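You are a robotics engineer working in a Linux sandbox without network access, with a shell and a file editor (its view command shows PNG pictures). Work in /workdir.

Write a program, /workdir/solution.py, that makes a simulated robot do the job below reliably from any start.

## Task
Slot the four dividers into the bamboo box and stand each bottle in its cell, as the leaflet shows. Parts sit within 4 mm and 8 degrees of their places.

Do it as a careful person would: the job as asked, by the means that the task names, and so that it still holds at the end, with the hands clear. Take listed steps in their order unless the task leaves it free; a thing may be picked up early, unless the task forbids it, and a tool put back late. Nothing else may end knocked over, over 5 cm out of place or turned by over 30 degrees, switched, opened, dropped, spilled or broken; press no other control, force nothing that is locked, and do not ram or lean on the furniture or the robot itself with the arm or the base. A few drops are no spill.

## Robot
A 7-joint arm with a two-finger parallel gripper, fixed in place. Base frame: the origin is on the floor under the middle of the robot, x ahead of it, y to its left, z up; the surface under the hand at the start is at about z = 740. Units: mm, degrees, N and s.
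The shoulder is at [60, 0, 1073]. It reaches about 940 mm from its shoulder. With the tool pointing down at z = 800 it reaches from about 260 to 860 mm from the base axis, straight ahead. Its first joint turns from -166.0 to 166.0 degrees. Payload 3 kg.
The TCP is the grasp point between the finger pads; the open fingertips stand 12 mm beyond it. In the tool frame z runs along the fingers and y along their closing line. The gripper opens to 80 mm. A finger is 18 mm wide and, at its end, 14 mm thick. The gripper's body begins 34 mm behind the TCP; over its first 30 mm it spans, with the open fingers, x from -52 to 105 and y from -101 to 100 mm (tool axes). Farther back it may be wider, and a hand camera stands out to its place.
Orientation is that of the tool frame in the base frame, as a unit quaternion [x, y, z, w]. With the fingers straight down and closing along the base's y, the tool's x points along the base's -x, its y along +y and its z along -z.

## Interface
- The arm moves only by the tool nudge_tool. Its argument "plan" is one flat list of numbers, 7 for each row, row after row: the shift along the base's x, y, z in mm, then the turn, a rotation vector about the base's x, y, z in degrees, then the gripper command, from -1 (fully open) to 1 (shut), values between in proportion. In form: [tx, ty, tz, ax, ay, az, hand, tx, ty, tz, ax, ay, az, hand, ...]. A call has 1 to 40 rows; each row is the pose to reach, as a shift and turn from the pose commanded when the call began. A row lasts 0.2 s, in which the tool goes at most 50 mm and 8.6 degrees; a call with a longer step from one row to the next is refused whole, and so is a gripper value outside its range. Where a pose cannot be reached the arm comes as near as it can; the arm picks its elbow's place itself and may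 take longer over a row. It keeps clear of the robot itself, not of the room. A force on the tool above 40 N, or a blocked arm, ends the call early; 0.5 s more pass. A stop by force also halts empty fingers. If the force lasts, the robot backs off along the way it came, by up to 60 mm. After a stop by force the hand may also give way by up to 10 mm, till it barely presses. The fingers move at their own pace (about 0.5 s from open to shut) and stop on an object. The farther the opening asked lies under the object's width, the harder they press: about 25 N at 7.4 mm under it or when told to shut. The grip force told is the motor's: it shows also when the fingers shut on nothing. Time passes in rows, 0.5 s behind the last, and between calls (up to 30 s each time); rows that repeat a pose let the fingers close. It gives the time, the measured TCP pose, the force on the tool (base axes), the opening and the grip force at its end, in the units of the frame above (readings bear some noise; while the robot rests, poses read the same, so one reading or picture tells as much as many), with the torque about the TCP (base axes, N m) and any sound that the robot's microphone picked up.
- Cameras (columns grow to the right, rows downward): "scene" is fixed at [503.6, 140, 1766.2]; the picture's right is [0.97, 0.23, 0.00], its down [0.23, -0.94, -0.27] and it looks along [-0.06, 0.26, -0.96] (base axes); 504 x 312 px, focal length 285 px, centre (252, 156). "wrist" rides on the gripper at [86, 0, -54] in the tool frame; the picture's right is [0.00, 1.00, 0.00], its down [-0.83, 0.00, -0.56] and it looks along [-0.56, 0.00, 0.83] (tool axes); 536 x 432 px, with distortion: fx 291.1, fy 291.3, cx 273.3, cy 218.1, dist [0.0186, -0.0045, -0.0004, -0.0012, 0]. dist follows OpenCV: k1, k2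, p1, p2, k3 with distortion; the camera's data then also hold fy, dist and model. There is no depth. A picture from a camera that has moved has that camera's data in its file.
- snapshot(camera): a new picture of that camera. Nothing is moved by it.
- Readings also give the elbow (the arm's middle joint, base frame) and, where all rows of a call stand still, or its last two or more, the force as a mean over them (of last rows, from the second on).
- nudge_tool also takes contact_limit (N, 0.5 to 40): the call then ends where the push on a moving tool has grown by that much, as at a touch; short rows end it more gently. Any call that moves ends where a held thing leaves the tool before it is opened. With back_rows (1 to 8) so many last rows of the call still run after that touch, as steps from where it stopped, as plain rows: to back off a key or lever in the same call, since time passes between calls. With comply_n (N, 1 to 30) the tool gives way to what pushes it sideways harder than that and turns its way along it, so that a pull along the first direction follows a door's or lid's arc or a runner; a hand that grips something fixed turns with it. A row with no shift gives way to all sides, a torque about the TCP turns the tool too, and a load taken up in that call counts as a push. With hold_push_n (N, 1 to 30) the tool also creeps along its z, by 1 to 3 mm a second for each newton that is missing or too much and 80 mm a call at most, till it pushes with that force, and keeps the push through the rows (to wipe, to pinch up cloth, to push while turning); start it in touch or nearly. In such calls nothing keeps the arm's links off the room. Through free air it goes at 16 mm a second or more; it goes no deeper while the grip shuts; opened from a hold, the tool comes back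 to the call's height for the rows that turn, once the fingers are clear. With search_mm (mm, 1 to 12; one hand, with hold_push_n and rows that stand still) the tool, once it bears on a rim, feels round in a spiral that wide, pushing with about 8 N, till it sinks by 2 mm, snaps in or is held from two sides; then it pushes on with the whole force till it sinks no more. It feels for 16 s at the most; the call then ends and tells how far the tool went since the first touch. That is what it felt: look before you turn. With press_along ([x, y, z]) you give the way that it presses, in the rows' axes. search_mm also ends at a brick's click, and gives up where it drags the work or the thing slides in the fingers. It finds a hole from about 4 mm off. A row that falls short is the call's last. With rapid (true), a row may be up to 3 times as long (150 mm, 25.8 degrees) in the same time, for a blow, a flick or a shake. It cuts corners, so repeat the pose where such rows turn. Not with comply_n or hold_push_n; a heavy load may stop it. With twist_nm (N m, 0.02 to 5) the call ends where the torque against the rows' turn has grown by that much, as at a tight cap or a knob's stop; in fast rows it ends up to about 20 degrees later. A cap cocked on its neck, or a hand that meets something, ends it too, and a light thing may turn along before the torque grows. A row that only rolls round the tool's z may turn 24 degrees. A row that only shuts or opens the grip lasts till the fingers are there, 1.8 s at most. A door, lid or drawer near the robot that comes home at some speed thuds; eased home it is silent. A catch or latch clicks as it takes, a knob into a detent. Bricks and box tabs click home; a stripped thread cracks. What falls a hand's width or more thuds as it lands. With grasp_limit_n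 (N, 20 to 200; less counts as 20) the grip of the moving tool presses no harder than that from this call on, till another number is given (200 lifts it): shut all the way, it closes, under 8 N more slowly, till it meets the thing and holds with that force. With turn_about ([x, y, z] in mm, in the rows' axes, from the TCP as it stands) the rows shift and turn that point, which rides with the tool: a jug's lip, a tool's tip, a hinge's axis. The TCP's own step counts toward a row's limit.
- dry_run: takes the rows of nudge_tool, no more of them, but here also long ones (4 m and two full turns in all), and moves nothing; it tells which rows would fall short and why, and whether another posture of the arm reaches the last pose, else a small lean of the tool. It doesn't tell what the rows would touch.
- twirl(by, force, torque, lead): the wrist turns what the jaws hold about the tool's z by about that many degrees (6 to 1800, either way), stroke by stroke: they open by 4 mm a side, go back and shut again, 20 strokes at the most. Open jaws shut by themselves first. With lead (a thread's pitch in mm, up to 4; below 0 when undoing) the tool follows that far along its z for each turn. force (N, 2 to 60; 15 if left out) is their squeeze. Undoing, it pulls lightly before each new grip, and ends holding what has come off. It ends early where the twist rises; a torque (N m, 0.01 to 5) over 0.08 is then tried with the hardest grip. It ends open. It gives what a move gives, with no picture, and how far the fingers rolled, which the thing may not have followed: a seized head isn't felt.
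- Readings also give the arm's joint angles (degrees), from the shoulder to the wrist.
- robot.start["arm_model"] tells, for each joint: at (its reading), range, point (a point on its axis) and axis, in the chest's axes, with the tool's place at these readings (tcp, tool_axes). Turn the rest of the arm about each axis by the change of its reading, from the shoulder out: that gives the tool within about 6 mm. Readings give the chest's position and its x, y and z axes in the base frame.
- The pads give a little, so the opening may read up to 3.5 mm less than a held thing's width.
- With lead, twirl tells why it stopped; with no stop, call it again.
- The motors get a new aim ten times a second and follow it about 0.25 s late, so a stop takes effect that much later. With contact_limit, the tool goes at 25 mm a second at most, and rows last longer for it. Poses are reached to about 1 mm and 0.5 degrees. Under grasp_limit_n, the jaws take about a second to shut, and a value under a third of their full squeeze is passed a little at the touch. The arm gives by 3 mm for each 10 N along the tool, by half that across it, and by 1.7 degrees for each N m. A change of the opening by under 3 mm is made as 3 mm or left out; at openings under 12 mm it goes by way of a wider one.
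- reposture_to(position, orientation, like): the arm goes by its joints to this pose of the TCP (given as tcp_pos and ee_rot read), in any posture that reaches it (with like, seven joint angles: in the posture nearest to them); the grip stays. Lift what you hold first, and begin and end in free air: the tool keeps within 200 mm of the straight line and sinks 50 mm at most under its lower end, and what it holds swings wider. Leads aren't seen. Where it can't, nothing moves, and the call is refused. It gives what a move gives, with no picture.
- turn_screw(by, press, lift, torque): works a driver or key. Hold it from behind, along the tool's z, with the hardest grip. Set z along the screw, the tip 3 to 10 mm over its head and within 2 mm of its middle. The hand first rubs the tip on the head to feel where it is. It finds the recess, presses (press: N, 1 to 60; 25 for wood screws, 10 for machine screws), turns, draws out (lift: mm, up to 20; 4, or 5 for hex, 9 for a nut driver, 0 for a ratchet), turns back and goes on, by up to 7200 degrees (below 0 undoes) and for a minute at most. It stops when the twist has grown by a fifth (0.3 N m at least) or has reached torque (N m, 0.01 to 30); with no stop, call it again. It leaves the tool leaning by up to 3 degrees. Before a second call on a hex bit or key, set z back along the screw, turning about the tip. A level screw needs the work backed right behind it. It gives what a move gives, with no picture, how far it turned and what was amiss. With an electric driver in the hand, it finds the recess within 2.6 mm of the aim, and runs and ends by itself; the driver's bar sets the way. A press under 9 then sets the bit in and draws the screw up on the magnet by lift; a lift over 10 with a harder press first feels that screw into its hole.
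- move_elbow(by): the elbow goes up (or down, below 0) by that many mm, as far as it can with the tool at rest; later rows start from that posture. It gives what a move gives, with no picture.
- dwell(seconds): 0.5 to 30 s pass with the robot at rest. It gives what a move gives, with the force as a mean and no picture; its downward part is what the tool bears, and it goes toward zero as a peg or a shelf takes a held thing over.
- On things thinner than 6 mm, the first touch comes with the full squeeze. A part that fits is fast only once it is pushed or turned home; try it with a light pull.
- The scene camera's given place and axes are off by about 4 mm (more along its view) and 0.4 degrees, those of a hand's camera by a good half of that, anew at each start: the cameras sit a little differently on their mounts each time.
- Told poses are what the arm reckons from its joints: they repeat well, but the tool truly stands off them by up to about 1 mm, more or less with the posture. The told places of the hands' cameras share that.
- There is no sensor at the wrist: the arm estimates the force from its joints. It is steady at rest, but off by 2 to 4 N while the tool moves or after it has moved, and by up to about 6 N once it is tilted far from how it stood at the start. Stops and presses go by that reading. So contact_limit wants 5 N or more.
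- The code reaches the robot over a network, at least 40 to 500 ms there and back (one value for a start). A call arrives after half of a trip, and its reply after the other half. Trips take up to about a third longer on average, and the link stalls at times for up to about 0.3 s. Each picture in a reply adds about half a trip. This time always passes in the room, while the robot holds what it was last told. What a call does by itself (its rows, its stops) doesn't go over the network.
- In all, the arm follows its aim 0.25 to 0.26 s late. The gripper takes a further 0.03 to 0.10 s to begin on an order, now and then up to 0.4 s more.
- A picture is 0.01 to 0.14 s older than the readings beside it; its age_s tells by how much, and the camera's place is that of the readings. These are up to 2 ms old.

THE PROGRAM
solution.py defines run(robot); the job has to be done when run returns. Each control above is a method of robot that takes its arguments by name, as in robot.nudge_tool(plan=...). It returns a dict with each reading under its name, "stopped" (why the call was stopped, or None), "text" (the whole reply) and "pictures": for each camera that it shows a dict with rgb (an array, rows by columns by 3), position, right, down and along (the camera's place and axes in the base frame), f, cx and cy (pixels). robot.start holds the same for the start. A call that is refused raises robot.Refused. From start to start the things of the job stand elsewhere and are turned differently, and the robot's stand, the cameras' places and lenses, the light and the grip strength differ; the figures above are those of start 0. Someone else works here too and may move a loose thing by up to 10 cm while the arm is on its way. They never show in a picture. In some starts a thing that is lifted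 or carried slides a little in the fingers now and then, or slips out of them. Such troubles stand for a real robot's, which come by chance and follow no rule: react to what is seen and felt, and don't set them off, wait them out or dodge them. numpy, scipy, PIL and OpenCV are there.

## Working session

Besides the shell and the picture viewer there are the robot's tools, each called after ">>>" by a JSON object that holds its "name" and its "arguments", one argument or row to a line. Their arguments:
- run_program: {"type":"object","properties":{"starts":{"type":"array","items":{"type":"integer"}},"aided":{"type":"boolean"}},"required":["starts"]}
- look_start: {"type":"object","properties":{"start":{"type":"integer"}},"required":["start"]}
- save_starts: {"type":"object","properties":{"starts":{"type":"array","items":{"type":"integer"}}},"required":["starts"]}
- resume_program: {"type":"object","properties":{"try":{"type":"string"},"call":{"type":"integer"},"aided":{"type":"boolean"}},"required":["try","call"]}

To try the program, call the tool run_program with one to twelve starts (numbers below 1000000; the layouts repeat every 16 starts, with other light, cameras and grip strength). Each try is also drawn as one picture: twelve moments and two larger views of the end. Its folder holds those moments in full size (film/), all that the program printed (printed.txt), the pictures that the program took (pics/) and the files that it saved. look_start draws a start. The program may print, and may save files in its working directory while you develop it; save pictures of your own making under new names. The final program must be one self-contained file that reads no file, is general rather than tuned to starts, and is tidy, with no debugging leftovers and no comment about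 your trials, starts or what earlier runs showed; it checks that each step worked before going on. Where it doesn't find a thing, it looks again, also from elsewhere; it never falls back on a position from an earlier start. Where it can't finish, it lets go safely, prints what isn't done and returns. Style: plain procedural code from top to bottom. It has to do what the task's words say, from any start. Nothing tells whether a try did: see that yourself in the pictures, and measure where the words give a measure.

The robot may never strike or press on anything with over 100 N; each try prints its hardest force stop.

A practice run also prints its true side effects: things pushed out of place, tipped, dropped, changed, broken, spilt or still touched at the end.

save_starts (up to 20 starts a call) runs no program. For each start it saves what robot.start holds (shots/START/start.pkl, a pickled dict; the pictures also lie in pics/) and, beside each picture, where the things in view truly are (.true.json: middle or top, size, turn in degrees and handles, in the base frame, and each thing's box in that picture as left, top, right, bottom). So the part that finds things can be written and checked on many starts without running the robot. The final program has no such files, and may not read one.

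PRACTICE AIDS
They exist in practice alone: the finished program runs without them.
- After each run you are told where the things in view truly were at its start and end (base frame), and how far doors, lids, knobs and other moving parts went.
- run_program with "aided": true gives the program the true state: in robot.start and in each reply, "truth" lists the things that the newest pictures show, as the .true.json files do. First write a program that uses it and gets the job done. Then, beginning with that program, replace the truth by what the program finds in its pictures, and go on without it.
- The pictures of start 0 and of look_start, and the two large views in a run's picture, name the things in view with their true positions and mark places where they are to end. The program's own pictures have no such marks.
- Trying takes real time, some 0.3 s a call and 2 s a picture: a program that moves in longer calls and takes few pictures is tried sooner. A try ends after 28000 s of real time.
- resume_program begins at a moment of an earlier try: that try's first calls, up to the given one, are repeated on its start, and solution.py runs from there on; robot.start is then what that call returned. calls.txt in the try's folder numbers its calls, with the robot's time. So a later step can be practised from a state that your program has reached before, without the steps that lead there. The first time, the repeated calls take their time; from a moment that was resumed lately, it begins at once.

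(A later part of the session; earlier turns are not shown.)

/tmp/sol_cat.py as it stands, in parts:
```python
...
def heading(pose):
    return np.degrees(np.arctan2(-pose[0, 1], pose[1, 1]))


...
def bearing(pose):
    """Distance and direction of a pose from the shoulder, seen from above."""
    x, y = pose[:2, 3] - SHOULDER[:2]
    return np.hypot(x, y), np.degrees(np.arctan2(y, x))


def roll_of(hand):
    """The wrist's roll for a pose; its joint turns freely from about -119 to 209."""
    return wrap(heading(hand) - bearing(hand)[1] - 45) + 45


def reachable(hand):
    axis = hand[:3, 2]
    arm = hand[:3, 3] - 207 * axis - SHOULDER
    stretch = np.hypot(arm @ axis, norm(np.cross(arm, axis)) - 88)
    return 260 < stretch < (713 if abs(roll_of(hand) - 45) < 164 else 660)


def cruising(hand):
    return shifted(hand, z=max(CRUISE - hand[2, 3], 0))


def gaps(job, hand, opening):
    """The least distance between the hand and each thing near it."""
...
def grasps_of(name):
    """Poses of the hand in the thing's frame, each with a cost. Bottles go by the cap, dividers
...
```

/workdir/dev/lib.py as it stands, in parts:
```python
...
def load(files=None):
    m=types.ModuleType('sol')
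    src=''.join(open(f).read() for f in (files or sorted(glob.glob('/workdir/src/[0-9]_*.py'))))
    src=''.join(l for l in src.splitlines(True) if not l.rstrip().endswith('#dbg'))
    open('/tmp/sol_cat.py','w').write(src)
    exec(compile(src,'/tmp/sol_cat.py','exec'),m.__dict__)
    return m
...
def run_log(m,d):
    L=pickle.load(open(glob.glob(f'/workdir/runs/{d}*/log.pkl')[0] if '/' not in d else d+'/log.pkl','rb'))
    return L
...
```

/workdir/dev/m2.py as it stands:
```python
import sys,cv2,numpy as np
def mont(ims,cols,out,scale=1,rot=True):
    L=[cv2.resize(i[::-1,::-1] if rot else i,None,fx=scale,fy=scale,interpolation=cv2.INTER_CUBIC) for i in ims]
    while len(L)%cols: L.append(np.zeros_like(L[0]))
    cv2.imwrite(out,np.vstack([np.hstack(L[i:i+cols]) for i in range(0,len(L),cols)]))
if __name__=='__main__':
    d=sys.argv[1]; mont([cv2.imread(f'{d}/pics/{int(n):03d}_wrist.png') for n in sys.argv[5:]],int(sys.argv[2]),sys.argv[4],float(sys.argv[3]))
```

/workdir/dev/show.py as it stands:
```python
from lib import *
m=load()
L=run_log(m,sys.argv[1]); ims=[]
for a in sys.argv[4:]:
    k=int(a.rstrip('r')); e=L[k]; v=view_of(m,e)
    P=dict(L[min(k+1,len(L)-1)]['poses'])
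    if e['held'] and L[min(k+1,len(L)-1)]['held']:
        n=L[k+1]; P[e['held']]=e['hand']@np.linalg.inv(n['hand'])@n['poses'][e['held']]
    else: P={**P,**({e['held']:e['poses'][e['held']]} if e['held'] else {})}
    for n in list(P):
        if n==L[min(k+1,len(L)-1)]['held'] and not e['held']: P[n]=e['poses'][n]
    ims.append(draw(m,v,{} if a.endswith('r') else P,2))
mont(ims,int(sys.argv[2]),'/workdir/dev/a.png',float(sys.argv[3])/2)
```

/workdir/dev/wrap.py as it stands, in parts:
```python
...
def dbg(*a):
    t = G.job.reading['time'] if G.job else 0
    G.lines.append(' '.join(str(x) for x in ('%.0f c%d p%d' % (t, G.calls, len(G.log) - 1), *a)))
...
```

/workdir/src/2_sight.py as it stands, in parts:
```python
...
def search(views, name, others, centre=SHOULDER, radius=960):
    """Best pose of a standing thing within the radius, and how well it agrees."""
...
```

>>> {"name": "run_program", "arguments": {
  "starts": [1,2,3,6,7,9,10,11],
  "aided": true
}}

```text
start 1: the program ran to its end; ended at 481 s after 312 calls; force stops 0; side effects: none; picture: runs/010_start1/film.png
truly, at the start (base frame, mm): bamboo box middle [476.0, 409.0, 759.0], turned 35.0 degrees; long divider middle [361.0, 700.0, 771.0], turned -45.0 degrees; short divider middle [332.0, 672.0, 771.0], turned -45.0 degrees; short divider middle [304.0, 643.0, 771.0], turned -45.0 degrees; short divider middle [276.0, 615.0, 771.0], turned -45.0 degrees; perfume bottle middle [704.0, 266.0, 784.0], turned -114.0 degrees; cleanser bottle middle [563.0, 273.0, 789.0], turned 34.0 degrees; foundation bottle middle [736.0, 199.0, 788.0], turned 27.0 degrees; sunscreen bottle middle [457.0, 572.0, 785.0], turned -1.0 degrees; cologne bottle middle [637.0, 462.0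, 779.0], turned 141.0 degrees; hair oil bottle middle [770.0, 63.0, 782.0], turned 16.0 degrees; nail polish bottle middle [363.0, 551.0, 780.0], turned -80.0 degrees; nail polish bottle middle [806.0, 414.0, 780.0], turned -110.0 degrees
truly, at the end (base frame, mm): bamboo box middle [477.0, 410.0, 759.0], turned 35.0 degrees; long divider middle [482.0, 403.0, 771.0], turned 35.0 degrees; short divider middle [444.0, 386.0, 771.0], turned 125.0 degrees; short divider middle [491.0, 419.0, 771.0], turned 125.0 degrees; short divider middle [524.0, 442.0, 771.0], turned 125.0 degrees; perfume bottle middle [409.0, 389.0, 792.0], turned -145.0 degrees; cleanser bottle middle [456.0, 420.0, 797.0], turned 36.0 degrees; foundation bottle middle [496.0, 448.0, 796.0], turned -55.0 degrees; sunscreen bottle middle [530.0, 471.0, 793.0], turned -54.0 degrees; cologne bottle middle [436.0, 347.0, 787.0], turned -145.0 degrees; hair oil bottle middle [485.0, 379.0, 790.0], turned -145.0 degrees; nail polish bottle middle [523.0, 409.0, 788.0], turned -146.0 degrees; nail polish bottle middle [556.0, 431.0, 788.0], turned 37.0 degrees; leaflet middle [663.0, 747.0, 873.0], turned -36.0 degrees
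Not done: nothing
cpu 41, time 481, calls 312, pictures 90

start 2: the program ran to its end; ended at 552 s after 316 calls; force stops 0; side effects: none; picture: runs/010_start2/film.png
truly, at the start (base frame, mm): bamboo box middle [408.0, 557.0, 759.0], turned 131.0 degrees; long divider middle [219.0, 700.0, 771.0], turned -45.0 degrees; short divider middle [191.0, 672.0, 771.0], turned -45.0 degrees; short divider middle [163.0, 643.0, 771.0], turned -45.0 degrees; short divider middle [134.0, 615.0, 771.0], turned -45.0 degrees; perfume bottle middle [390.0, 408.0, 784.0], turned -18.0 degrees; cleanser bottle middle [777.0, 368.0, 789.0], turned -27.0 degrees; foundation bottle middle [564.0, 127.0, 788.0], turned -136.0 degrees; sunscreen bottle middle [424.0, 328.0, 785.0], turned 98.0 degrees; cologne bottle middle [482.0, 279.0, 779.0], turned -76.0 degrees; hair oil bottle middle [654.0, 384.0, 782.0], turned -87.0 degrees; nail polish bottle middle [324.0, 316.0, 780.0], turned -24.0 degrees; nail polish bottle middle [458.0, 169.0, 780.0], turned 159.0 degrees
truly, at the end (base frame, mm): bamboo box middle [408.0, 559.0, 759.0], turned 131.0 degrees; long divider middle [415.0, 565.0, 771.0], turned 131.0 degrees; short divider middle [435.0, 528.0, 771.0], turned -139.0 degrees; short divider middle [398.0, 571.0, 771.0], turned -139.0 degrees; short divider middle [371.0, 602.0, 771.0], turned -139.0 degrees; perfume bottle middle [438.0, 494.0, 792.0], turned -49.0 degrees; cleanser bottle middle [403.0, 538.0, 797.0], turned -48.0 degrees; foundation bottle middle [368.0, 573.0, 796.0], turned -138.0 degrees; sunscreen bottle middle [342.0, 604.0, 793.0], turned 41.0 degrees; cologne bottle middle [476.0, 526.0, 787.0], turned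 -48.0 degrees; hair oil bottle middle [439.0, 569.0, 790.0], turned -49.0 degrees; nail polish bottle middle [405.0, 606.0, 788.0], turned -49.0 degrees; nail polish bottle middle [379.0, 638.0, 788.0], turned 133.0 degrees; leaflet middle [545.0, 741.0, 873.0], turned -30.0 degrees
Not done: nothing
cpu 38, time 552, calls 316, pictures 94

start 3: the program ran to its end; ended at 439 s after 268 calls; force stops 0; side effects: none; picture: runs/010_start3/film.png
truly, at the start (base frame, mm): bamboo box middle [299.0, 470.0, 759.0], turned 108.0 degrees; long divider middle [184.0, 735.0, 771.0], turned -45.0 degrees; short divider middle [156.0, 707.0, 771.0], turned -45.0 degrees; short divider middle [127.0, 679.0, 771.0], turned -45.0 degrees; short divider middle [99.0, 651.0, 771.0], turned -45.0 degrees; perfume bottle middle [601.0, 445.0, 784.0], turned -146.0 degrees; cleanser bottle middle [486.0, 154.0, 789.0], turned -134.0 degrees; foundation bottle middle [676.0, 376.0, 788.0], turned 155.0 degrees; sunscreen bottle middle [398.0, 309.0, 785.0], turned 45.0 degrees; cologne bottle middle [604.0, 283.0, 779.0], turned -125.0 degrees; hair oil bottle middle [465.0, 244.0, 782.0], turned -19.0 degrees; nail polish bottle middle [505.0, 510.0, 780.0], turned 8.0 degrees; nail polish bottle middle [332.0, 254.0, 780.0], turned -137.0 degrees
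truly, at the end (base frame, mm): bamboo box middle [300.0, 471.0, 759.0], turned 108.0 degrees; long divider middle [308.0, 474.0, 771.0], turned 108.0 degrees; short divider middle [313.0, 432.0, 771.0], turned -162.0 degrees; short divider middle [296.0, 486.0, 771.0], turned -161.0 degrees; short divider middle [283.0, 526.0, 771.0], turned -162.0 degrees; perfume bottle middle [302.0, 398.0, 792.0], turned -72.0 degrees; cleanser bottle middle [284.0, 452.0, 797.0], turned -72.0 degrees; foundation bottle middle [269.0, 499.0, 796.0], turned -162.0 degrees; sunscreen bottle middle [256.0, 538.0, 793.0], turned 18.0 degrees; cologne bottle middle [347.0, 412.0, 787.0], turned -72.0 degrees; hair oil bottle middle [331.0, 469.0, 790.0], turned -72.0 degrees; nail polish bottle middle [507.0, 510.0, 780.0], turned 8.0 degrees; nail polish bottle middle [332.0, 254.0, 780.0], turned -137.0 degrees; leaflet middle [550.0, 713.0, 873.0], turned -44.0 degrees
Stopped: it slipped out of the fingers
Not done: red polish, pink polish
cpu 37, time 439, calls 268, pictures 79

start 6: the program ran to its end; ended at 133 s after 68 calls; force stops 0; side effects: none; picture: runs/010_start6/film.png
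truly, at the start (base frame, mm): bamboo box middle [435.0, 541.0, 759.0], turned 65.0 degrees; long divider middle [290.0, 700.0, 771.0], turned -45.0 degrees; short divider middle [261.0, 672.0, 771.0], turned -45.0 degrees; short divider middle [233.0, 644.0, 771.0], turned -45.0 degrees; short divider middle [205.0, 615.0, 771.0], turned -45.0 degrees; perfume bottle middle [620.0, 326.0, 784.0], turned -148.0 degrees; cleanser bottle middle [408.0, 330.0, 789.0], turned -85.0 degrees; foundation bottle middle [536.0, 270.0, 788.0], turned 130.0 degrees; sunscreen bottle middle [768.0, 318.0, 785.0], turned 154.0 degrees; cologne bottle middle [600.0, 247.0, 779.0], turned -148.0 degrees; hair oil bottle middle [779.0, 110.0, 782.0], turned 130.0 degrees; nail polish bottle middle [292.0, 426.0, 780.0], turned -175.0 degrees; nail polish bottle middle [546.0, 427.0, 780.0], turned 93.0 degrees
truly, at the end (base frame, mm): bamboo box middle [435.0, 541.0, 759.0], turned 65.0 degrees; long divider middle [442.0, 538.0, 771.0], turned 65.0 degrees; short divider middle [418.0, 504.0, 771.0], turned 155.0 degrees; short divider middle [233.0, 644.0, 771.0], turned -45.0 degrees; short divider middle [205.0, 615.0, 771.0], turned -45.0 degrees; perfume bottle middle [620.0, 326.0, 784.0], turned -148.0 degrees; cleanser bottle middle [408.0, 330.0, 789.0], turned -85.0 degrees; foundation bottle middle [536.0, 270.0, 788.0], turned 130.0 degrees; sunscreen bottle middle [768.0, 318.0, 785.0], turned 154.0 degrees; cologne bottle middle [600.0, 247.0, 779.0], turned -148.0 degrees; hair oil bottle middle [779.0, 110.0, 782.0], turned 130.0 degrees; nail polish bottle middle [292.0, 426.0, 780.0], turned -175.0 degrees; nail polish bottle middle [546.0, 427.0, 780.0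], turned 93.0 degrees
Stopped: no grasp serves for the short divider 2
Not done: short divider 2, short divider 3, perfume, cleanser, foundation, sunscreen, cologne, hair oil, red polish, pink polish
cpu 23, time 132, calls 68, pictures 21

start 7: the program ran to its end; ended at 109 s after 48 calls; force stops 0; side effects: none; picture: runs/010_start7/film.png
truly, at the start (base frame, mm): bamboo box middle [272.0, 547.0, 759.0], turned -67.0 degrees; long divider middle [184.0, 806.0, 771.0], turned -45.0 degrees; short divider middle [155.0, 778.0, 771.0], turned -45.0 degrees; short divider middle [127.0, 750.0, 771.0], turned -45.0 degrees; short divider middle [99.0, 721.0, 771.0], turned -45.0 degrees; perfume bottle middle [743.0, 523.0, 784.0], turned -161.0 degrees; cleanser bottle middle [542.0, 497.0, 789.0], turned 34.0 degrees; foundation bottle middle [629.0, 407.0, 788.0], turned 79.0 degrees; sunscreen bottle middle [394.0, 287.0, 785.0], turned -47.0 degrees; cologne bottle middle [491.0, 329.0, 779.0], turned 16.0 degrees; hair oil bottle middle [396.0, 401.0, 782.0], turned -53.0 degrees; nail polish bottle middle [438.0, 576.0, 780.0], turned -78.0 degrees; nail polish bottle middle [493.0, 420.0, 780.0], turned 45.0 degrees
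truly, at the end (base frame, mm): bamboo box middle [272.0, 547.0, 759.0], turned -67.0 degrees; long divider middle [264.0, 544.0, 771.0], turned -67.0 degrees; short divider middle [158.0, 776.0, 771.0], turned -46.0 degrees; short divider middle [127.0, 750.0, 771.0], turned -45.0 degrees; short divider middle [99.0, 721.0, 771.0], turned -45.0 degrees; perfume bottle middle [743.0, 523.0, 784.0], turned -161.0 degrees; cleanser bottle middle [542.0, 497.0, 789.0], turned 34.0 degrees; foundation bottle middle [629.0, 407.0, 788.0], turned 79.0 degrees; sunscreen bottle middle [394.0, 287.0, 785.0], turned -47.0 degrees; cologne bottle middle [491.0, 329.0, 779.0], turned 16.0 degrees; hair oil bottle middle [396.0, 401.0, 782.0], turned -53.0 degrees; nail polish bottle middle [438.0, 576.0, 780.0], turned -78.0 degrees; nail polish bottle middle [493.0, 420.0, 780.0], turned 45.0 degrees; leaflet middle [512.0, 810.0, 873.0], turned -57.0 degrees
Stopped: it slipped out of the fingers
Not done: short divider 1, short divider 2, short divider 3, perfume, cleanser, foundation, sunscreen, cologne, hair oil, red polish, pink polish
cpu 19, time 109, calls 48, pictures 16

start 9: the program ran to its end; ended at 324 s after 244 calls; force stops 0; side effects: organizer beige is still touched; organizer beige does not stay where it was left; picture: runs/010_start9/film.png
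truly, at the start (base frame, mm): bamboo box middle [510.0, 561.0, 759.0], turned 49.0 degrees; long divider middle [396.0, 735.0, 771.0], turned -45.0 degrees; short divider middle [368.0, 707.0, 771.0], turned -45.0 degrees; short divider middle [339.0, 679.0, 771.0], turned -45.0 degrees; short divider middle [311.0, 651.0, 771.0], turned -45.0 degrees; perfume bottle middle [792.0, 284.0, 784.0], turned -57.0 degrees; cleanser bottle middle [738.0, 222.0, 789.0], turned 80.0 degrees; foundation bottle middle [629.0, 195.0, 788.0], turned -145.0 degrees; sunscreen bottle middle [518.0, 304.0, 785.0], turned -107.0 degrees; cologne bottle middle [713.0, 338.0, 779.0], turned 168.0 degrees; hair oil bottle middle [624.0, 366.0, 782.0], turned -34.0 degrees; nail polish bottle middle [653.0, 466.0, 780.0], turned -141.0 degrees; nail polish bottle middle [814.0, 118.0, 780.0], turned 124.0 degrees
truly, at the end (base frame, mm): bamboo box middle [510.0, 564.0, 759.0], turned 48.0 degrees; long divider middle [523.0, 561.0, 780.0], turned 58.0 degrees; short divider middle [489.0, 532.0, 787.0], turned 141.0 degrees; short divider middle [520.0, 578.0, 791.0], turned 139.0 degrees; short divider middle [573.0, 591.0, 808.0], turned 149.0 degrees; perfume bottle middle [447.0, 527.0, 792.0], turned 51.0 degrees; cleanser bottle middle [422.0, 620.0, 776.0], turned 46.0 degrees; foundation bottle middle [521.0, 606.0, 859.0], turned 129.0 degrees; sunscreen bottle middle [518.0, 304.0, 785.0], turned -107.0 degrees; cologne bottle middle [713.0, 338.0, 779.0], turned 168.0 degrees; hair oil bottle middle [624.0, 366.0, 782.0], turned -34.0 degrees; nail polish bottle middle [653.0, 466.0, 780.0], turned -141.0 degrees; nail polish bottle middle [814.0, 118.0, 780.0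], turned 124.0 degrees; leaflet middle [699.0, 769.0, 873.0], turned -37.0 degrees
Stopped: the arm did not get there (out of reach)
Not done: foundation, sunscreen, cologne, hair oil, red polish, pink polish
cpu 35, time 324, calls 244, pictures 78

start 10: the program ran to its end; ended at 250 s after 144 calls; force stops 0; side effects: none; picture: runs/010_start10/film.png
truly, at the start (base frame, mm): bamboo box middle [286.0, 556.0, 759.0], turned 121.0 degrees; long divider middle [219.0, 771.0, 771.0], turned -45.0 degrees; short divider middle [191.0, 742.0, 771.0], turned -45.0 degrees; short divider middle [163.0, 714.0, 771.0], turned -45.0 degrees; short divider middle [134.0, 686.0, 771.0], turned -45.0 degrees; perfume bottle middle [764.0, 498.0, 784.0], turned 33.0 degrees; cleanser bottle middle [463.0, 401.0, 789.0], turned 19.0 degrees; foundation bottle middle [523.0, 245.0, 788.0], turned 136.0 degrees; sunscreen bottle middle [355.0, 657.0, 785.0], turned 141.0 degrees; cologne bottle middle [576.0, 144.0, 779.0], turned 3.0 degrees; hair oil bottle middle [654.0, 359.0, 782.0], turned -61.0 degrees; nail polish bottle middle [477.0, 593.0, 780.0], turned 101.0 degrees; nail polish bottle middle [629.0, 226.0, 780.0], turned 45.0 degrees
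truly, at the end (base frame, mm): bamboo box middle [286.0, 556.0, 759.0], turned 121.0 degrees; long divider middle [293.0, 560.0, 771.0], turned 121.0 degrees; short divider middle [307.0, 521.0, 771.0], turned -149.0 degrees; short divider middle [278.0, 570.0, 771.0], turned -149.0 degrees; short divider middle [257.0, 605.0, 771.0], turned -149.0 degrees; perfume bottle middle [764.0, 498.0, 784.0], turned 33.0 degrees; cleanser bottle middle [463.0, 401.0, 789.0], turned 19.0 degrees; foundation bottle middle [523.0, 245.0, 788.0], turned 136.0 degrees; sunscreen bottle middle [575.0, 325.0, 785.0], turned 89.0 degrees; cologne bottle middle [576.0, 144.0, 779.0], turned 3.0 degrees; hair oil bottle middle [654.0, 359.0, 782.0], turned -61.0 degrees; nail polish bottle middle [477.0, 593.0, 780.0], turned 101.0 degrees; nail polish bottle middle [629.0, 226.0, 780.0], turned 45.0 degrees; leaflet middle [589.0, 698.0, 873.0], turned -48.0 degrees
Stopped: the perfume cannot be put aside
Not done: perfume, cleanser, foundation, sunscreen, cologne, hair oil, red polish, pink polish
cpu 30, time 250, calls 144, pictures 40

start 11: the program ran to its end; ended at 462 s after 324 calls; force stops 0; side effects: none; picture: runs/010_start11/film.png
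truly, at the start (base frame, mm): bamboo box middle [561.0, 358.0, 759.0], turned 96.0 degrees; long divider middle [550.0, 590.0, 771.0], turned -90.0 degrees; short divider middle [510.0, 590.0, 771.0], turned -90.0 degrees; short divider middle [470.0, 590.0, 771.0], turned -90.0 degrees; short divider middle [430.0, 590.0, 771.0], turned -90.0 degrees; perfume bottle middle [351.0, 163.0, 784.0], turned 179.0 degrees; cleanser bottle middle [652.0, -160.0, 789.0], turned -86.0 degrees; foundation bottle middle [491.0, -100.0, 788.0], turned -108.0 degrees; sunscreen bottle middle [483.0, 122.0, 785.0], turned -143.0 degrees; cologne bottle middle [574.0, 177.0, 779.0], turned -155.0 degrees; hair oil bottle middle [390.0, 33.0, 782.0], turned 25.0 degrees; nail polish bottle middle [349.0, -46.0, 780.0], turned 104.0 degrees; nail polish bottle middle [404.0, 346.0, 780.0], turned 29.0 degrees; leaflet middle [798.0, 246.0, 873.0], turned -80.0 degrees
truly, at the end (base frame, mm): bamboo box middle [561.0, 360.0, 759.0], turned 96.0 degrees; long divider middle [569.0, 361.0, 771.0], turned 96.0 degrees; short divider middle [565.0, 320.0, 771.0], turned -174.0 degrees; short divider middle [560.0, 376.0, 771.0], turned -174.0 degrees; short divider middle [555.0, 417.0, 771.0], turned -173.0 degrees; perfume bottle middle [550.0, 289.0, 792.0], turned 97.0 degrees; cleanser bottle middle [543.0, 345.0, 797.0], turned -83.0 degrees; foundation bottle middle [537.0, 394.0, 796.0], turned 7.0 degrees; sunscreen bottle middle [532.0, 434.0, 793.0], turned -173.0 degrees; cologne bottle middle [598.0, 297.0, 787.0], turned 96.0 degrees; hair oil bottle middle [591.0, 351.0, 790.0], turned -83.0 degrees; nail polish bottle middle [586.0, 399.0, 788.0], turned 96.0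 degrees; nail polish bottle middle [579.0, 441.0, 788.0], turned 95.0 degrees; leaflet middle [798.0, 246.0, 873.0], turned -80.0 degrees
Not done: nothing
cpu 38, time 462, calls 324, pictures 92
```

```bash
cd /workdir/runs && for s in 3 7; do echo "--- $s"; tail -14 010_start$s/dbg.txt | cut -c1-330; done; echo "--- 6"; grep -v " move " 010_start6/dbg.txt | tail -12 | cut -c1-200; echo "--- 10"; grep -v " move " 010_start10/dbg.txt | tail -5 | cut -c1-200; echo; grep -h "moved\|gone" 010_start*/dbg.txt | cut -c1-200
```

```text
--- 3
423 c257 p75 grasp red polish [ -0.   0. -71.   0.   0.   0.] 90 rolls 48 135
428 c258 p75 move [154.2  19.9   0.1  -0.2  -0.1  79.2] err [-0.32 -0.1   0.1  -0.24 -0.1  -0.05] F [-0.2, 0.1, -1.4] [-0.05, -0.09, 0.21] w 80.1 
429 c259 p75 move [19.7 22.5  0.  -0.  -0.1 -0. ] err [-0.32  0.2  -0.2   0.01 -0.16  0.03] F [1.7, -1.5, -0.7] [0.24, 0.11, 0.22] w 80.1 
429 c260 p76 measure red polish 0.55 TRUE d=[ 0.3 -0.1  0. ] yaw=-0.0 tilt=0/0.0
431 c261 p76 move [  0.1  -1.6 -97.1  -0.1  -0.    0.8] err [-0.56  0.12 -0.1   0.16  0.01 -0.2 ] F [1.8, -0.9, -0.7] [0.14, -0.03, 0.23] w 35.9 
431 c262 p77 measure red polish 0.62 TRUE d=[0.3 1.  0. ] yaw=-0.5 tilt=0/0.0
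433 c263 p77 move [ -0.1   0.9 -14.   -0.    0.1  -0.6] err [-0.14  0.35  0.    0.09 -0.08 -0.23] F [1.3, -0.8, -0.9] [0.05, 0.09, 0.29] w 35.9 
435 c264 p77 move [  0.1  -0.  -28.   -0.    0.   -0.1] err [ 0.21 -0.81  0.3   0.16  0.01 -0.23] F [0.6, -0.5, 0.7] [0.17, 0.14, 0.3] w 35.9 
436 c265 p77 move [0. 0. 0. 0. 0. 0.] err [ 0.23 -0.41  0.3   0.11  0.01 -0.15] F [0.7, -0.6, 0.8] [0.17, 0.15, 0.29] w 15.1 
436 c265 p77 shut 15.1 32.8 [0.7, -0.6, 0.8]
436 c266 p78 held red polish 0.9 change [ 1.59 -0.92  1.79  0.32  0.43  0.  ] TRUE d=[0.5 0.3 1.3] yaw=-0.6 tilt=0/0.4
438 c267 p78 move [ 0.  0. 30.  0.  0.  0.] err [ 0.25  0.45  0.19  0.07  0.   -0.1 ] F [1.5, 0.2, -3.0] [-0.02, 0.19, 0.14] w 15.1 
438 c268 p78 TEXT time: 439.3 | tcp_pos: [504.9, 511.4, 909.7] | ee_rot: [0.753, -0.657, 0.002, -0.003] | force: [0.3, -0.3, -1.8] | ft_torque: [0.2, 0.02, 0.04] | width: 0.0 | gripper_force: 25.6 | joint angles: [9.6, 44.1, 48.3, 94.9, -37.9, 58.1, -27.3] | elbow: [305.9, 104.0, 1262.0] | joints allow a turn about the tool's z 
439 c268 p78 move [ -0.3  -0.2 109.3   0.   -0.    0.1] err [-0.84  0.3  40.3   0.25 -0.06 -0.09] F [0.3, -0.3, -1.8] [0.2, 0.02, 0.04] w 0.0 stopped in row 3: the held thing left the tool; the commande
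--- 7
91 c38 p12 ===== short divider 1
91 c38 p12 grasp short divider 1 [  9.  -0. -39.   0.   0.   0.] 180 rolls 53 132
95 c39 p12 move [-127.3  182.3   -0.     0.1    0.3   21.7] err [-0.21 -0.03  0.7  -0.17  0.19 -0.13] F [0.5, -1.1, 0.1] [0.16, -0.12, 0.08] w 79.7 
96 c40 p12 move [10.6 79.2  0.2  0.1  0.  -0. ] err [-0.03 -0.62  0.1  -0.32  0.13 -0.13] F [0.0, -0.4, 1.4] [0.04, -0.02, 0.09] w 79.7 
96 c41 p13 measure short divider 1 0.9 TRUE d=[0.5 0.7 0. ] yaw=-0.1 tilt=0/0.0
100 c42 p13 move [  -0.8   -0.7 -121.     0.1   -0.    -0.3] err [-0.72  0.67 -0.4   0.17 -0.19 -0.34] F [0.4, 1.0, 2.6] [-0.04, 0.02, 0.17] w 27.2 
100 c43 p14 measure short divider 1 0.92 TRUE d=[0.1 0.8 0. ] yaw=-0.1 tilt=0/0.0
102 c44 p14 move [  0.2   0.3 -14.1  -0.1  -0.   -0.1] err [-0.36 -0.07 -0.6   0.17 -0.19  0.15] F [1.1, -0.6, 0.4] [0.1, -0.02, -0.04] w 27.2 
104 c45 p14 move [  0.1  -0.1 -28.2  -0.1  -0.    0.1] err [-0.29  0.28  0.6   0.17 -0.19  0.15] F [-0.2, 0.5, 2.0] [0.05, -0.01, 0.1] w 27.2 
106 c46 p14 move [0. 0. 0. 0. 0. 0.] err [-0.04  0.32 -0.21 -0.06  0.07  0.1 ] F [0.3, 0.6, 1.7] [0.05, -0.08, 0.08] w 5.0 
106 c46 p14 shut 5.0 26.0 [0.3, 0.6, 1.7]
106 c47 p15 held short divider 1 0.96 change [-0.45 -0.34  0.18  0.4  -0.3  -0.23] TRUE d=[0.1 0.6 0.9] yaw=-0.4 tilt=0/0.4
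106 c48 p15 TEXT time: 109.0 | tcp_pos: [162.0, 772.2, 816.7] | ee_rot: [0.923, -0.386, 0.0, 0.0] | force: [-0.1, 1.0, -1.7] | ft_torque: [-0.04, -0.03, 0.08] | width: 0.0 | gripper_force: 19.8 | joint angles: [68.2, 65.3, 25.5, 57.4, -26.3, 62.2, -42.2] | elbow: [145.0, 308.9, 1136.9] | joints allow a turn about the tool's z of
109 c48 p15 move [ 0.  0. 30.  0. -0. -0.] err [ 0.04 -0.29  0.16 -0.04  0.04  0.17] F [-0.1, 1.0, -1.7] [-0.04, -0.03, 0.08] w 0.0 stopped in row 6: the held thing left the tool; the commande
--- 6
104 c53 p16 held short divider 1 0.95 change [ 0.04  0.02  0.08  0.01 -0.15  0.01] TRUE d=[ 0.2 -0.  -0. ] yaw=-0.2 tilt=0/0.2
104 c53 p16 measure box 0.95 TRUE d=[-0.4  0.5 -0. ] yaw=-0.1 tilt=0/0.0
108 c55 p17 held short divider 1 0.91 change [ 0.09  0.03  0.1  -0.08 -0.15 -0.02] TRUE d=[ 0.5 -0.6 -0.2] yaw=-0.1 tilt=0/0.4
108 c55 p17 measure box 0.95 TRUE d=[ 0.   0.4 -0. ] yaw=-0.0 tilt=0/0.0
118 c60 p17 TEXT time: 120.2 | tcp_pos: [439.8, 493.1, 787.2] | ee_rot: [0.217, 0.976, 0.001, 0.001] | force: [0.2, -1.2, 2.0] | ft_torque: [0.25, 0.14, -0.14] | width: 5.0 | gripper_force: 31.4 | joi
120 c61 p18 held short divider 1 0.96 change [ 0.1   0.03  0.2  -0.07 -0.19 -0.03] TRUE d=[0.7 0.1 0.7] yaw=-0.2 tilt=0/0.2
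120 c61 p18 measure box 0.9 TRUE d=[-0.   0.2 -0. ] yaw=0.0 tilt=0/0.0
120 c61 p18 seat [ 0.4  -0.28  0.74 -0.16 -0.18 -0.2 ]
125 c65 p19 ===== short divider 2
125 c65 p19 grasp short divider 2 [-25.   0. -39.   0.   0.   0.] 180 rolls 58 -78
132 c68 p20 moved box (np.float64(158.80712292682128), np.float64(110.18876360153352)) 0.45 0 TRUE d=[ 19.7 157.8   0. ] yaw=-110.2 tilt=0/0.0
132 c68 p20 measure short divider 2 0.97 TRUE d=[ 0.6 -0.8  0. ] yaw=-0.0 tilt=0/0.0
--- 10
243 c139 p37 TEXT time: 245.1 | tcp_pos: [278.6, 617.8, 787.7] | ee_rot: [-0.268, 0.963, -0.002, 0.002] | force: [-0.3, -1.5, 2.0] | ft_torque: [0.17, 0.12, -0.05] | width: 4.8 | gripper_force: 21.8 |
245 c140 p38 held short divider 3 0.89 change [-0.21  0.06 -0.03  0.25 -0.79 -0.09] TRUE d=[0.2 0.2 1.4] yaw=-0.1 tilt=0/0.9
245 c140 p38 measure box 0.86 TRUE d=[ 0.4 -0.3  0.1] yaw=-0.1 tilt=0/0.0
245 c140 p38 seat [ 0.62  0.84  1.34  0.21 -0.91 -0.03]
250 c144 p39 ===== perfume

233 c130 p37 moved sunscreen (np.float64(15.989100525871951), np.float64(75.30266554202497)) 0.54 0 TRUE d=[-11.3  -7.7  -0. ] yaw=75.1 tilt=0/0.0
295 c178 p51 moved sunscreen (np.float64(15.481084858627316), np.float64(73.08922601075571)) 0.78 0.36 TRUE d=[1.1 1.5 0. ] yaw=2.0 tilt=0/0.0
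132 c68 p20 moved box (np.float64(158.80712292682128), np.float64(110.18876360153352)) 0.45 0 TRUE d=[ 19.7 157.8   0. ] yaw=-110.2 tilt=0/0.0
```

```bash
cd /workdir/runs && grep -v " move " 010_start9/dbg.txt | sed -n 11,60p | cut -c1-200
```

```text
33 c12 p5 calibrate [np.float64(0.95), np.float64(0.88)] [0.97 0.94 0.94] [ 0.32  0.33 -4.08  0.26  0.02 -0.14] TRUE d=[-0.1  0.3 -0. ] yaw=-0.5 tilt=0/0.0
33 c12 p5 ===== long divider
33 c12 p5 grasp long divider [ 36.  -0. -39.  -0.  -8.  -0.] 180 rolls 72 178
41 c15 p6 measure long divider 0.93 TRUE d=[-1.3  0.4 -0. ] yaw=-0.0 tilt=0/0.0
44 c17 p7 measure long divider 0.93 TRUE d=[-1.6  0.4  0. ] yaw=-0.0 tilt=0/0.0
47 c20 p7 shut 5.0 26.8 [-0.1, 1.0, 0.7]
47 c21 p8 held long divider 0.88 change [-0.76  0.18  0.32 -0.04  0.36  0.04] TRUE d=[-2.1  0.   0.5] yaw=-0.0 tilt=0/0.4
58 c27 p9 held long divider 0.88 change [ 0.03  0.01 -0.02  0.06  0.18 -0.05] TRUE d=[-1.4  0.8 -0.2] yaw=-0.3 tilt=0/0.3
58 c27 p9 measure box 0.96 TRUE d=[-0.4  0.7 -0. ] yaw=-0.6 tilt=0/0.0
60 c29 p10 held long divider 0.91 change [-0.01 -0.01  0.    0.01 -0.    0.01] TRUE d=[-1.4 -0.   0.8] yaw=0.1 tilt=1/0.2
60 c29 p10 measure box 0.94 TRUE d=[-0.4  0.4 -0. ] yaw=-0.5 tilt=0/0.0
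63 c32 p10 TEXT time: 66.5 | tcp_pos: [540.9, 584.3, 816.1] | ee_rot: [0.91, 0.411, -0.057, 0.028] | force: [-0.6, 0.0, 0.7] | ft_torque: [0.02, -0.1, 0.01] | width: 5.0 | gripper_force: 26.6 | joint 
67 c35 p12 held long divider 0.91 change [ 0.01  0.    0.02  0.06 -0.05 -0.02] TRUE d=[-1.2 -0.   0.8] yaw=-0.5 tilt=0/0.3
67 c35 p12 measure box 0.9 TRUE d=[ 0.3  0.6 -0. ] yaw=-0.4 tilt=0/0.0
74 c39 p12 TEXT time: 74.8 | tcp_pos: [540.4, 583.8, 813.7] | ee_rot: [0.909, 0.411, -0.061, 0.027] | force: [-0.7, 0.3, 0.3] | ft_torque: [-0.06, 0.03, -0.06] | width: 5.0 | gripper_force: 27.0 | joi
76 c42 p14 held long divider 0.87 change [-0.09 -0.   -0.01  0.02 -0.27  0.  ] TRUE d=[-0.9  0.5 -0.3] yaw=-0.5 tilt=1/0.3
76 c42 p14 measure box 0.94 TRUE d=[-0.   0.2 -0. ] yaw=-0.3 tilt=0/0.0
82 c46 p14 TEXT time: 84.2 | tcp_pos: [541.5, 584.1, 807.1] | ee_rot: [0.91, 0.41, -0.058, 0.025] | force: [-0.2, 0.0, 1.3] | ft_torque: [0.04, -0.12, -0.11] | width: 5.0 | gripper_force: 27.1 | joint
84 c48 p16 held long divider 0.43 change [-0.13 -0.03  0.3   0.05  0.04  0.2 ] TRUE d=[-4.2 -0.5  5.1] yaw=-0.3 tilt=9/0.6
84 c48 p16 measure box 0.88 TRUE d=[-0.3  0.2 -0. ] yaw=-0.3 tilt=0/0.0
84 c48 p16 seat [ 0.69 -0.67 20.16  0.28 -0.5   0.  ]
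88 c52 p17 ===== short divider 1
88 c52 p17 grasp short divider 1 [-25.   0. -39.   0.   0.   0.] 180 rolls 67 -91
95 c56 p18 measure short divider 1 0.96 TRUE d=[-0.7 -0.2 -0. ] yaw=-0.0 tilt=0/0.0
97 c58 p19 measure short divider 1 0.96 TRUE d=[-0.8 -0.3 -0. ] yaw=-0.1 tilt=0/0.0
101 c61 p19 shut 5.0 26.5 [-0.5, 0.7, 0.7]
101 c62 p20 held short divider 1 0.94 change [-0.42 -0.15 -0.61 -0.28 -0.4  -0.18] TRUE d=[-0.3 -0.2  0.7] yaw=0.3 tilt=0/0.5
113 c68 p21 held short divider 1 0.95 change [ 0.3   0.07 -0.02  0.19  0.29 -0.03] TRUE d=[ 0.7 -0.5  0.2] yaw=-0.3 tilt=1/0.5
113 c68 p21 measure box 0.83 TRUE d=[ 0.4  0.8 -0. ] yaw=-0.2 tilt=0/0.0
116 c70 p22 held short divider 1 0.9 change [ 0.02  0.    0.1  -0.02  0.02 -0.  ] TRUE d=[ 0.8 -0.6  0.6] yaw=-0.3 tilt=0/0.2
116 c70 p22 measure box 0.94 TRUE d=[ 1.   0.6 -0. ] yaw=-0.2 tilt=0/0.0
124 c74 p22 TEXT time: 125.8 | tcp_pos: [502.7, 516.0, 807.4] | ee_rot: [0.353, 0.936, 0.0, 0.004] | force: [0.8, -0.1, 1.1] | ft_torque: [0.12, 0.25, -0.07] | width: 5.0 | gripper_force: 27.2 | joint
127 c77 p24 held short divider 1 0.89 change [-0.01  0.02 -0.04 -0.03 -0.03 -0.  ] TRUE d=[ 0.6 -1.1  0.9] yaw=-0.3 tilt=0/0.3
127 c77 p24 measure box 0.92 TRUE d=[ 0.8  0.7 -0. ] yaw=-0.3 tilt=0/0.0
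128 c79 p24 TEXT time: 130.3 | tcp_pos: [502.8, 516.6, 828.0] | ee_rot: [0.353, 0.936, -0.002, 0.0] | force: [-0.6, -0.5, 0.3] | ft_torque: [0.09, 0.0, -0.04] | width: 5.0 | gripper_force: 27.0 | join
132 c82 p26 held short divider 1 0.9 change [-0.   -0.02 -0.    0.01 -0.    0.02] TRUE d=[ 0.5 -0.5  0.4] yaw=-0.3 tilt=0/0.3
132 c82 p26 measure box 0.92 TRUE d=[ 0.7  0.8 -0. ] yaw=-0.2 tilt=0/0.0
133 c84 p26 TEXT time: 135.1 | tcp_pos: [502.4, 516.6, 827.6] | ee_rot: [0.353, 0.936, 0.0, 0.003] | force: [-0.2, -1.1, -0.2] | ft_torque: [0.2, 0.17, 0.09] | width: 5.0 | gripper_force: 26.8 | joint
135 c86 p28 held short divider 1 0.95 change [-0.01 -0.02 -0.03 -0.02 -0.03  0.02] TRUE d=[ 0.5 -0.9  0.1] yaw=-0.3 tilt=0/0.3
135 c86 p28 measure box 0.92 TRUE d=[ 0.7  0.5 -0. ] yaw=-0.2 tilt=0/0.0
135 c86 p28 seat [ 0.39 -0.86 41.14 -0.21  0.19 -0.05]
139 c90 p29 ===== short divider 2
139 c90 p29 grasp short divider 2 [-25.   0. -39.   0.   0.   0.] 180 rolls 66 -91
148 c94 p30 measure short divider 2 0.96 TRUE d=[-0.3  0.2 -0. ] yaw=-0.1 tilt=0/0.0
150 c96 p31 measure short divider 2 0.95 TRUE d=[-0.2  0.2 -0. ] yaw=-0.1 tilt=0/0.0
154 c99 p31 shut 5.0 27.4 [0.4, 0.0, 0.1]
154 c100 p32 held short divider 2 0.95 change [-0.28  0.17  0.46 -0.05 -0.04 -0.09] TRUE d=[-0.2 -0.2  0.2] yaw=-0.2 tilt=0/0.1
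167 c107 p33 held short divider 2 0.94 change [ 0.03  0.04  0.05 -0.02 -0.06 -0.01] TRUE d=[ 0.8 -0.1  0.7] yaw=-0.1 tilt=0/0.2
167 c107 p33 measure box 0.82 TRUE d=[ 0.5  1.1 -0. ] yaw=-0.3 tilt=0/0.0
170 c109 p34 held short divider 2 0.97 change [ 0.06 -0.07  0.21 -0.03 -0.03  0.06] TRUE d=[ 0.5 -0.3  0.6] yaw=-0.1 tilt=0/0.2
```

```bash
cd /workdir/runs && sed -n '/^60 c29/,/^84 c48/p' 010_start9/dbg.txt | grep -v TEXT | cut -c1-260; grep -n "" 010_start9/calls.txt | sed -n 32,34p | cut -c1-900; tail -2 010_start3/calls.txt | cut -c1-900; tail -1 010_start7/calls.txt | cut -c1-900; cd ../dev; python3 show.py 010_start9 2 1.1 10 11r 13r 16r
```

```text
60 c29 p10 held long divider 0.91 change [-0.01 -0.01  0.    0.01 -0.    0.01] TRUE d=[-1.4 -0.   0.8] yaw=0.1 tilt=1/0.2
60 c29 p10 measure box 0.94 TRUE d=[-0.4  0.4 -0. ] yaw=-0.5 tilt=0/0.0
62 c30 p10 move [ 0.1 -0.1 -6.   0.   0.1  0.2] err [ 0.06  0.1   0.47 -0.19  0.04  0.34] F [0.1, -0.6, 0.5] [0.25, 0.06, 0.15] w 5.0 
63 c31 p10 move [-0.   0.  -3.8  0.   0.1  0.1] err [ 0.13  0.1  -0.04 -0.22  0.04 -0.17] F [-0.3, 0.0, 0.6] [0.12, -0.06, 0.16] w 5.0 
66 c32 p10 move [-0.1 -0.  -7.5  0.   0.1 -0.1] err [ 1.21 -0.09 -2.81 -0.27  0.15 -0.12] F [-0.6, 0.0, 0.7] [0.02, -0.1, 0.01] w 5.0 stopped in row 16: the force on the tool changed by as much 
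67 c34 p11 move [-1.  -1.2 14.9  0.1  0.3 -0.2] err [-0.34  0.84  1.63  0.02 -0.22 -0.19] F [-0.1, -0.4, -0.8] [-0.03, 0.21, -0.09] w 5.0 
67 c35 p12 held long divider 0.91 change [ 0.01  0.    0.02  0.06 -0.05 -0.02] TRUE d=[-1.2 -0.   0.8] yaw=-0.5 tilt=0/0.3
67 c35 p12 measure box 0.9 TRUE d=[ 0.3  0.6 -0. ] yaw=-0.4 tilt=0/0.0
69 c36 p12 move [ 0.1  1.1 -5.5 -0.  -0.1  0.1] err [ 0.15 -0.55  0.54  0.11 -0.17 -0.02] F [-0.2, -0.7, 0.1] [0.05, 0.06, 0.02] w 5.0 
70 c37 p12 move [ 0.1 -0.1 -3.8  0.  -0.1 -0. ] err [ 0.05 -0.34  0.45  0.11 -0.17 -0.02] F [-0.6, -0.6, 0.0] [0.09, 0.04, 0.06] w 5.0 
74 c38 p12 move [ 0.1 -0.1 -7.3  0.  -0.1 -0. ] err [-0.79  0.04 -0.34  0.11 -0.17 -0.02] F [-0.6, -0.4, -0.5] [0.08, 0.1, -0.06] w 5.0 
75 c39 p12 move [  0.2   0.2 -20.7   0.   -0.1  -0. ] err [ -2.53   0.18 -20.59   0.11  -0.17  -0.02] F [-0.7, 0.3, 0.3] [-0.06, 0.03, -0.06] w 5.0 stopped in row 2: the force on the tool changed by as much a
76 c41 p13 move [-0.2 -0.  17.3  0.1 -0.2 -0. ] err [ 0.14 -0.33  0.04  0.11 -0.17 -0.02] F [-0.6, -0.2, -0.1] [0.03, -0.07, -0.14] w 5.0 
76 c42 p14 held long divider 0.87 change [-0.09 -0.   -0.01  0.02 -0.27  0.  ] TRUE d=[-0.9  0.5 -0.3] yaw=-0.5 tilt=1/0.3
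76 c42 p14 measure box 0.94 TRUE d=[-0.   0.2 -0. ] yaw=-0.3 tilt=0/0.0
77 c43 p14 move [ 1.1  0.5 -6.  -0.2  0.1  0.1] err [-0.41  0.06 -0.3   0.18 -0.01  0.05] F [0.2, -0.9, 0.6] [0.16, -0.04, 0.06] w 5.0 
78 c44 p14 move [ 0.1  0.1 -4.1 -0.  -0.   0. ] err [-0.53  0.05 -0.18  0.18 -0.01  0.05] F [0.3, -0.7, 0.7] [0.11, -0.01, 0.05] w 5.0 
82 c45 p14 move [ 0.1  0.1 -7.6 -0.  -0.   0. ] err [ 0.4  -0.08 -2.33  0.21  0.51  0.2 ] F [-0.6, -1.0, 4.9] [0.23, -0.27, -0.09] w 5.0 
84 c46 p14 move [ -0.1  -0.2 -21.3  -0.2   0.1   0.1] err [ -1.94   0.45 -14.02   0.21   0.51   0.2 ] F [-0.2, 0.0, 1.3] [0.04, -0.12, -0.11] w 5.0 stopped in row 6: the force on the tool changed by as much a
84 c48 p16 held long divider 0.43 change [-0.13 -0.03  0.3   0.05  0.04  0.2 ] TRUE d=[-4.2 -0.5  5.1] yaw=-0.3 tilt=9/0.6
32:32 66.5 s nudge_tool
33:33 66.6 s snapshot
34:34 67.4 s nudge_tool
267 438.2 s nudge_tool
268 439.3 s nudge_tool
48 109.0 s nudge_tool
```

View /workdir/dev/a.png

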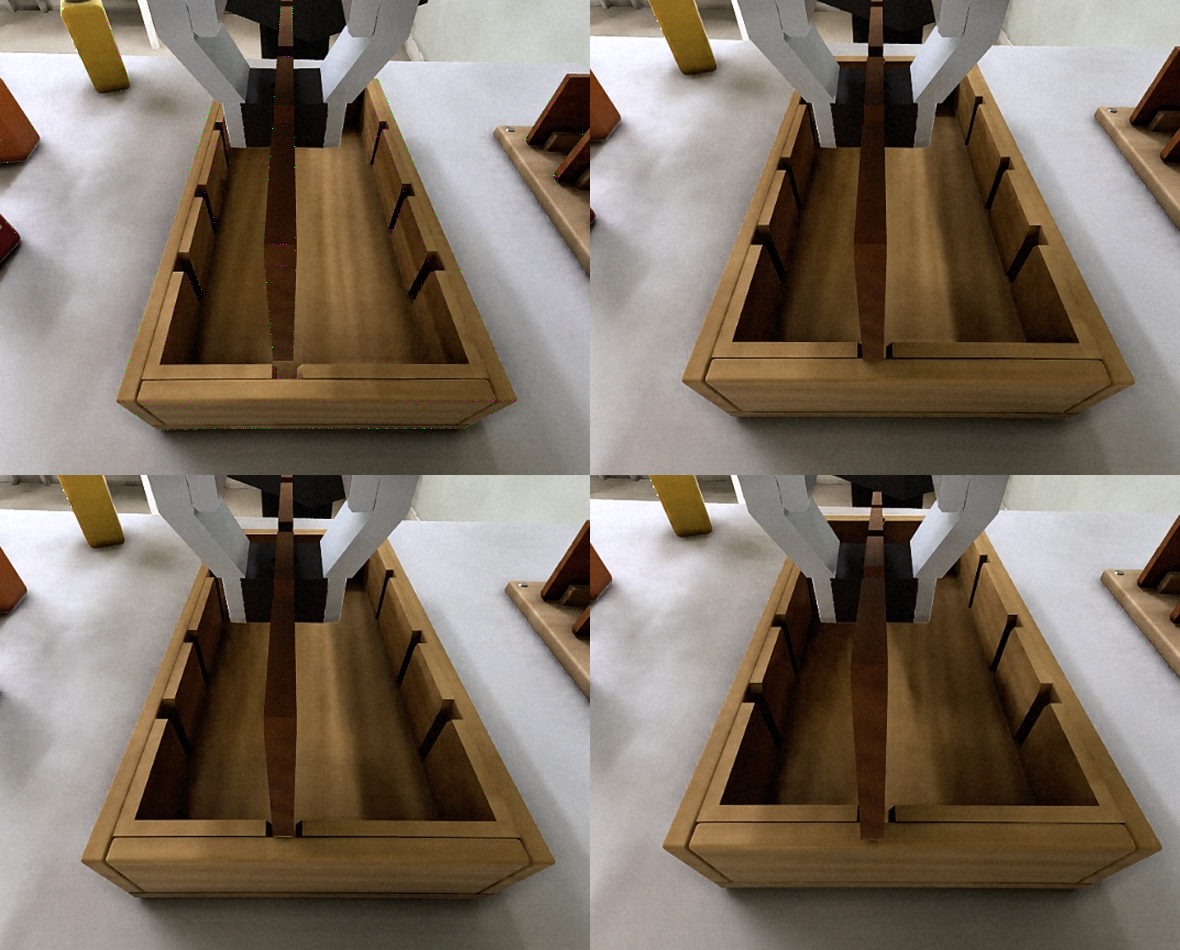

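```bash
cd /workdir/runs && cat > ../dev/held.py <<'E'
import re,sys,glob,numpy as np
for f in sorted(sum([glob.glob(f'/workdir/runs/{a}*/dbg.txt') for a in sys.argv[1:]],[])):
    for l in open(f):
        mm=re.search(r'held (.*?) (\d\.\d+) change \[(.*?)\] TRUE d=\[(.*?)\] yaw=(\S+) tilt=(\S+)/(\S+)',l)
        if not mm: continue
        ch=np.array(mm[3].split(),float); d=np.array(mm[4].split(),float)
        if abs(ch[:3]).max()>1.8 or abs(ch[3:]).max()>2 or abs(d).max()>2.3 or float(mm[2])<0.6 or abs(float(mm[6])-float(mm[7]))>1.6: print(f.split('/')[-2][4:],l.strip()[:170])
E
python3 ../dev/held.py 010 | grep -v "^start9"; cd ../dev; cat > t15.py <<'E'
from lib import *
m=load()
e=run_log(m,'010_start10')[-1]
job=m.SimpleNamespace(poses=dict(e['poses']),placed=e['placed'],held=None)
p=job.poses['perfume']; print(m.bearing(p))
for g,c in m.grasps_of('perfume'):
    h=p@g
    if m.reachable(h): print(round(m.heading(g)),round(np.degrees(np.arccos(-h[2,2]))),m.reachable(m.cruising(h)),round(m.roll_of(h)),{k:round(v) for k,v in m.gaps(job,h,46).items()})
E
python3 t15.py
```

```text
start1 318 c197 p57 held sunscreen 0.73 change [-0.88  1.83 -0.05 -1.14 -0.69 -1.39] TRUE d=[0.2 1.1 0. ] yaw=-0.7 tilt=0/1.5
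start1 324 c201 p58 held sunscreen 0.9 change [ 0.27  0.23 -0.17  0.29  0.99  1.39] TRUE d=[0.3 2.4 0.1] yaw=0.5 tilt=1/1.1
start10 56 c26 p9 held sunscreen 0.9 change [-0.4   0.11 -0.45  0.59  0.07 -3.34] TRUE d=[ 0.3 -0.4  0.2] yaw=-1.1 tilt=1/0.7
start11 234 c145 p39 held perfume 0.71 change [-0.15  0.56  1.01  0.25  0.08  0.79] TRUE d=[0.8 1.7 2.5] yaw=0.2 tilt=1/0.2
start11 325 c215 p60 held sunscreen 0.69 change [ 0.03 -0.01  0.01 -0.23  0.87 -2.43] TRUE d=[ 1.  -0.5  0.6] yaw=-3.2 tilt=1/0.9
start11 395 c270 p76 held hair oil 0.0 change [ 0. -0. -0.  0. -0. -0.] TRUE d=[-0.9 -0.3  1. ] yaw=-0.6 tilt=1/0.4
start11 427 c295 p83 held red polish 0.66 change [-0.12 -0.08  0.06 -0.06 -0.27 -4.4 ] TRUE d=[ 0.3 -0.2  0.1] yaw=-3.7 tilt=1/0.3
start2 66 c25 p9 held long divider 0.87 change [ 0.07 -0.13  0.09 -0.11 -0.01  0.14] TRUE d=[-2.4 -0.1  1.2] yaw=-0.5 tilt=0/0.2
start2 70 c27 p10 held long divider 0.9 change [ 0.06  0.05  0.06  0.02 -0.03 -0.05] TRUE d=[-2.5 -0.2  0.6] yaw=-0.6 tilt=0/0.2
start2 396 c215 p64 held sunscreen 0.77 change [-0.   -0.05  0.05  0.17  0.53 -3.39] TRUE d=[-0.8 -0.3  0.6] yaw=-3.3 tilt=1/0.6
start2 470 c263 p78 held hair oil 0.55 change [-0.11 -0.    0.11 -0.06  0.07  0.01] TRUE d=[0.9 0.5 1.4] yaw=0.1 tilt=1/0.4
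start2 506 c287 p85 held red polish 0.55 change [ 0.07  0.14 -0.06  0.1  -0.3   0.01] TRUE d=[1.5 0.5 1. ] yaw=0.1 tilt=0/0.5
start3 333 c195 p57 held sunscreen 0.81 change [ 0.8  -0.13  1.48 -0.54 -0.21 -3.7 ] TRUE d=[ 1.1 -0.1  0.9] yaw=-2.0 tilt=0/0.8
start3 351 c207 p60 held sunscreen 0.82 change [-0.02  0.18 -0.02 -0.11  0.33 -3.14] TRUE d=[0.8 0.6 0.7] yaw=-2.8 tilt=1/0.5
(np.float64(862.5716401128785), np.float64(35.471945242521784))
0 28 True 3 {'table': 64, 'leaflet': -38, 'perfume': 6}
15 28 True 18 {'table': 64, 'leaflet': -21, 'perfume': 6}
30 28 True 33 {'table': 64, 'leaflet': -9, 'perfume': 6}
150 28 True 153 {'table': 64, 'leaflet': -63, 'perfume': 6}
165 28 True 168 {'table': 64, 'leaflet': -57, 'perfume': 6}
180 28 True 183 {'table': 64, 'leaflet': -38, 'perfume': 6}
-165 28 True 198 {'table': 64, 'leaflet': -21, 'perfume': 6}
-30 28 True -27 {'table': 64, 'leaflet': -63, 'perfume': 6}
-15 28 True -12 {'table': 64, 'leaflet': -57, 'perfume': 6}
```

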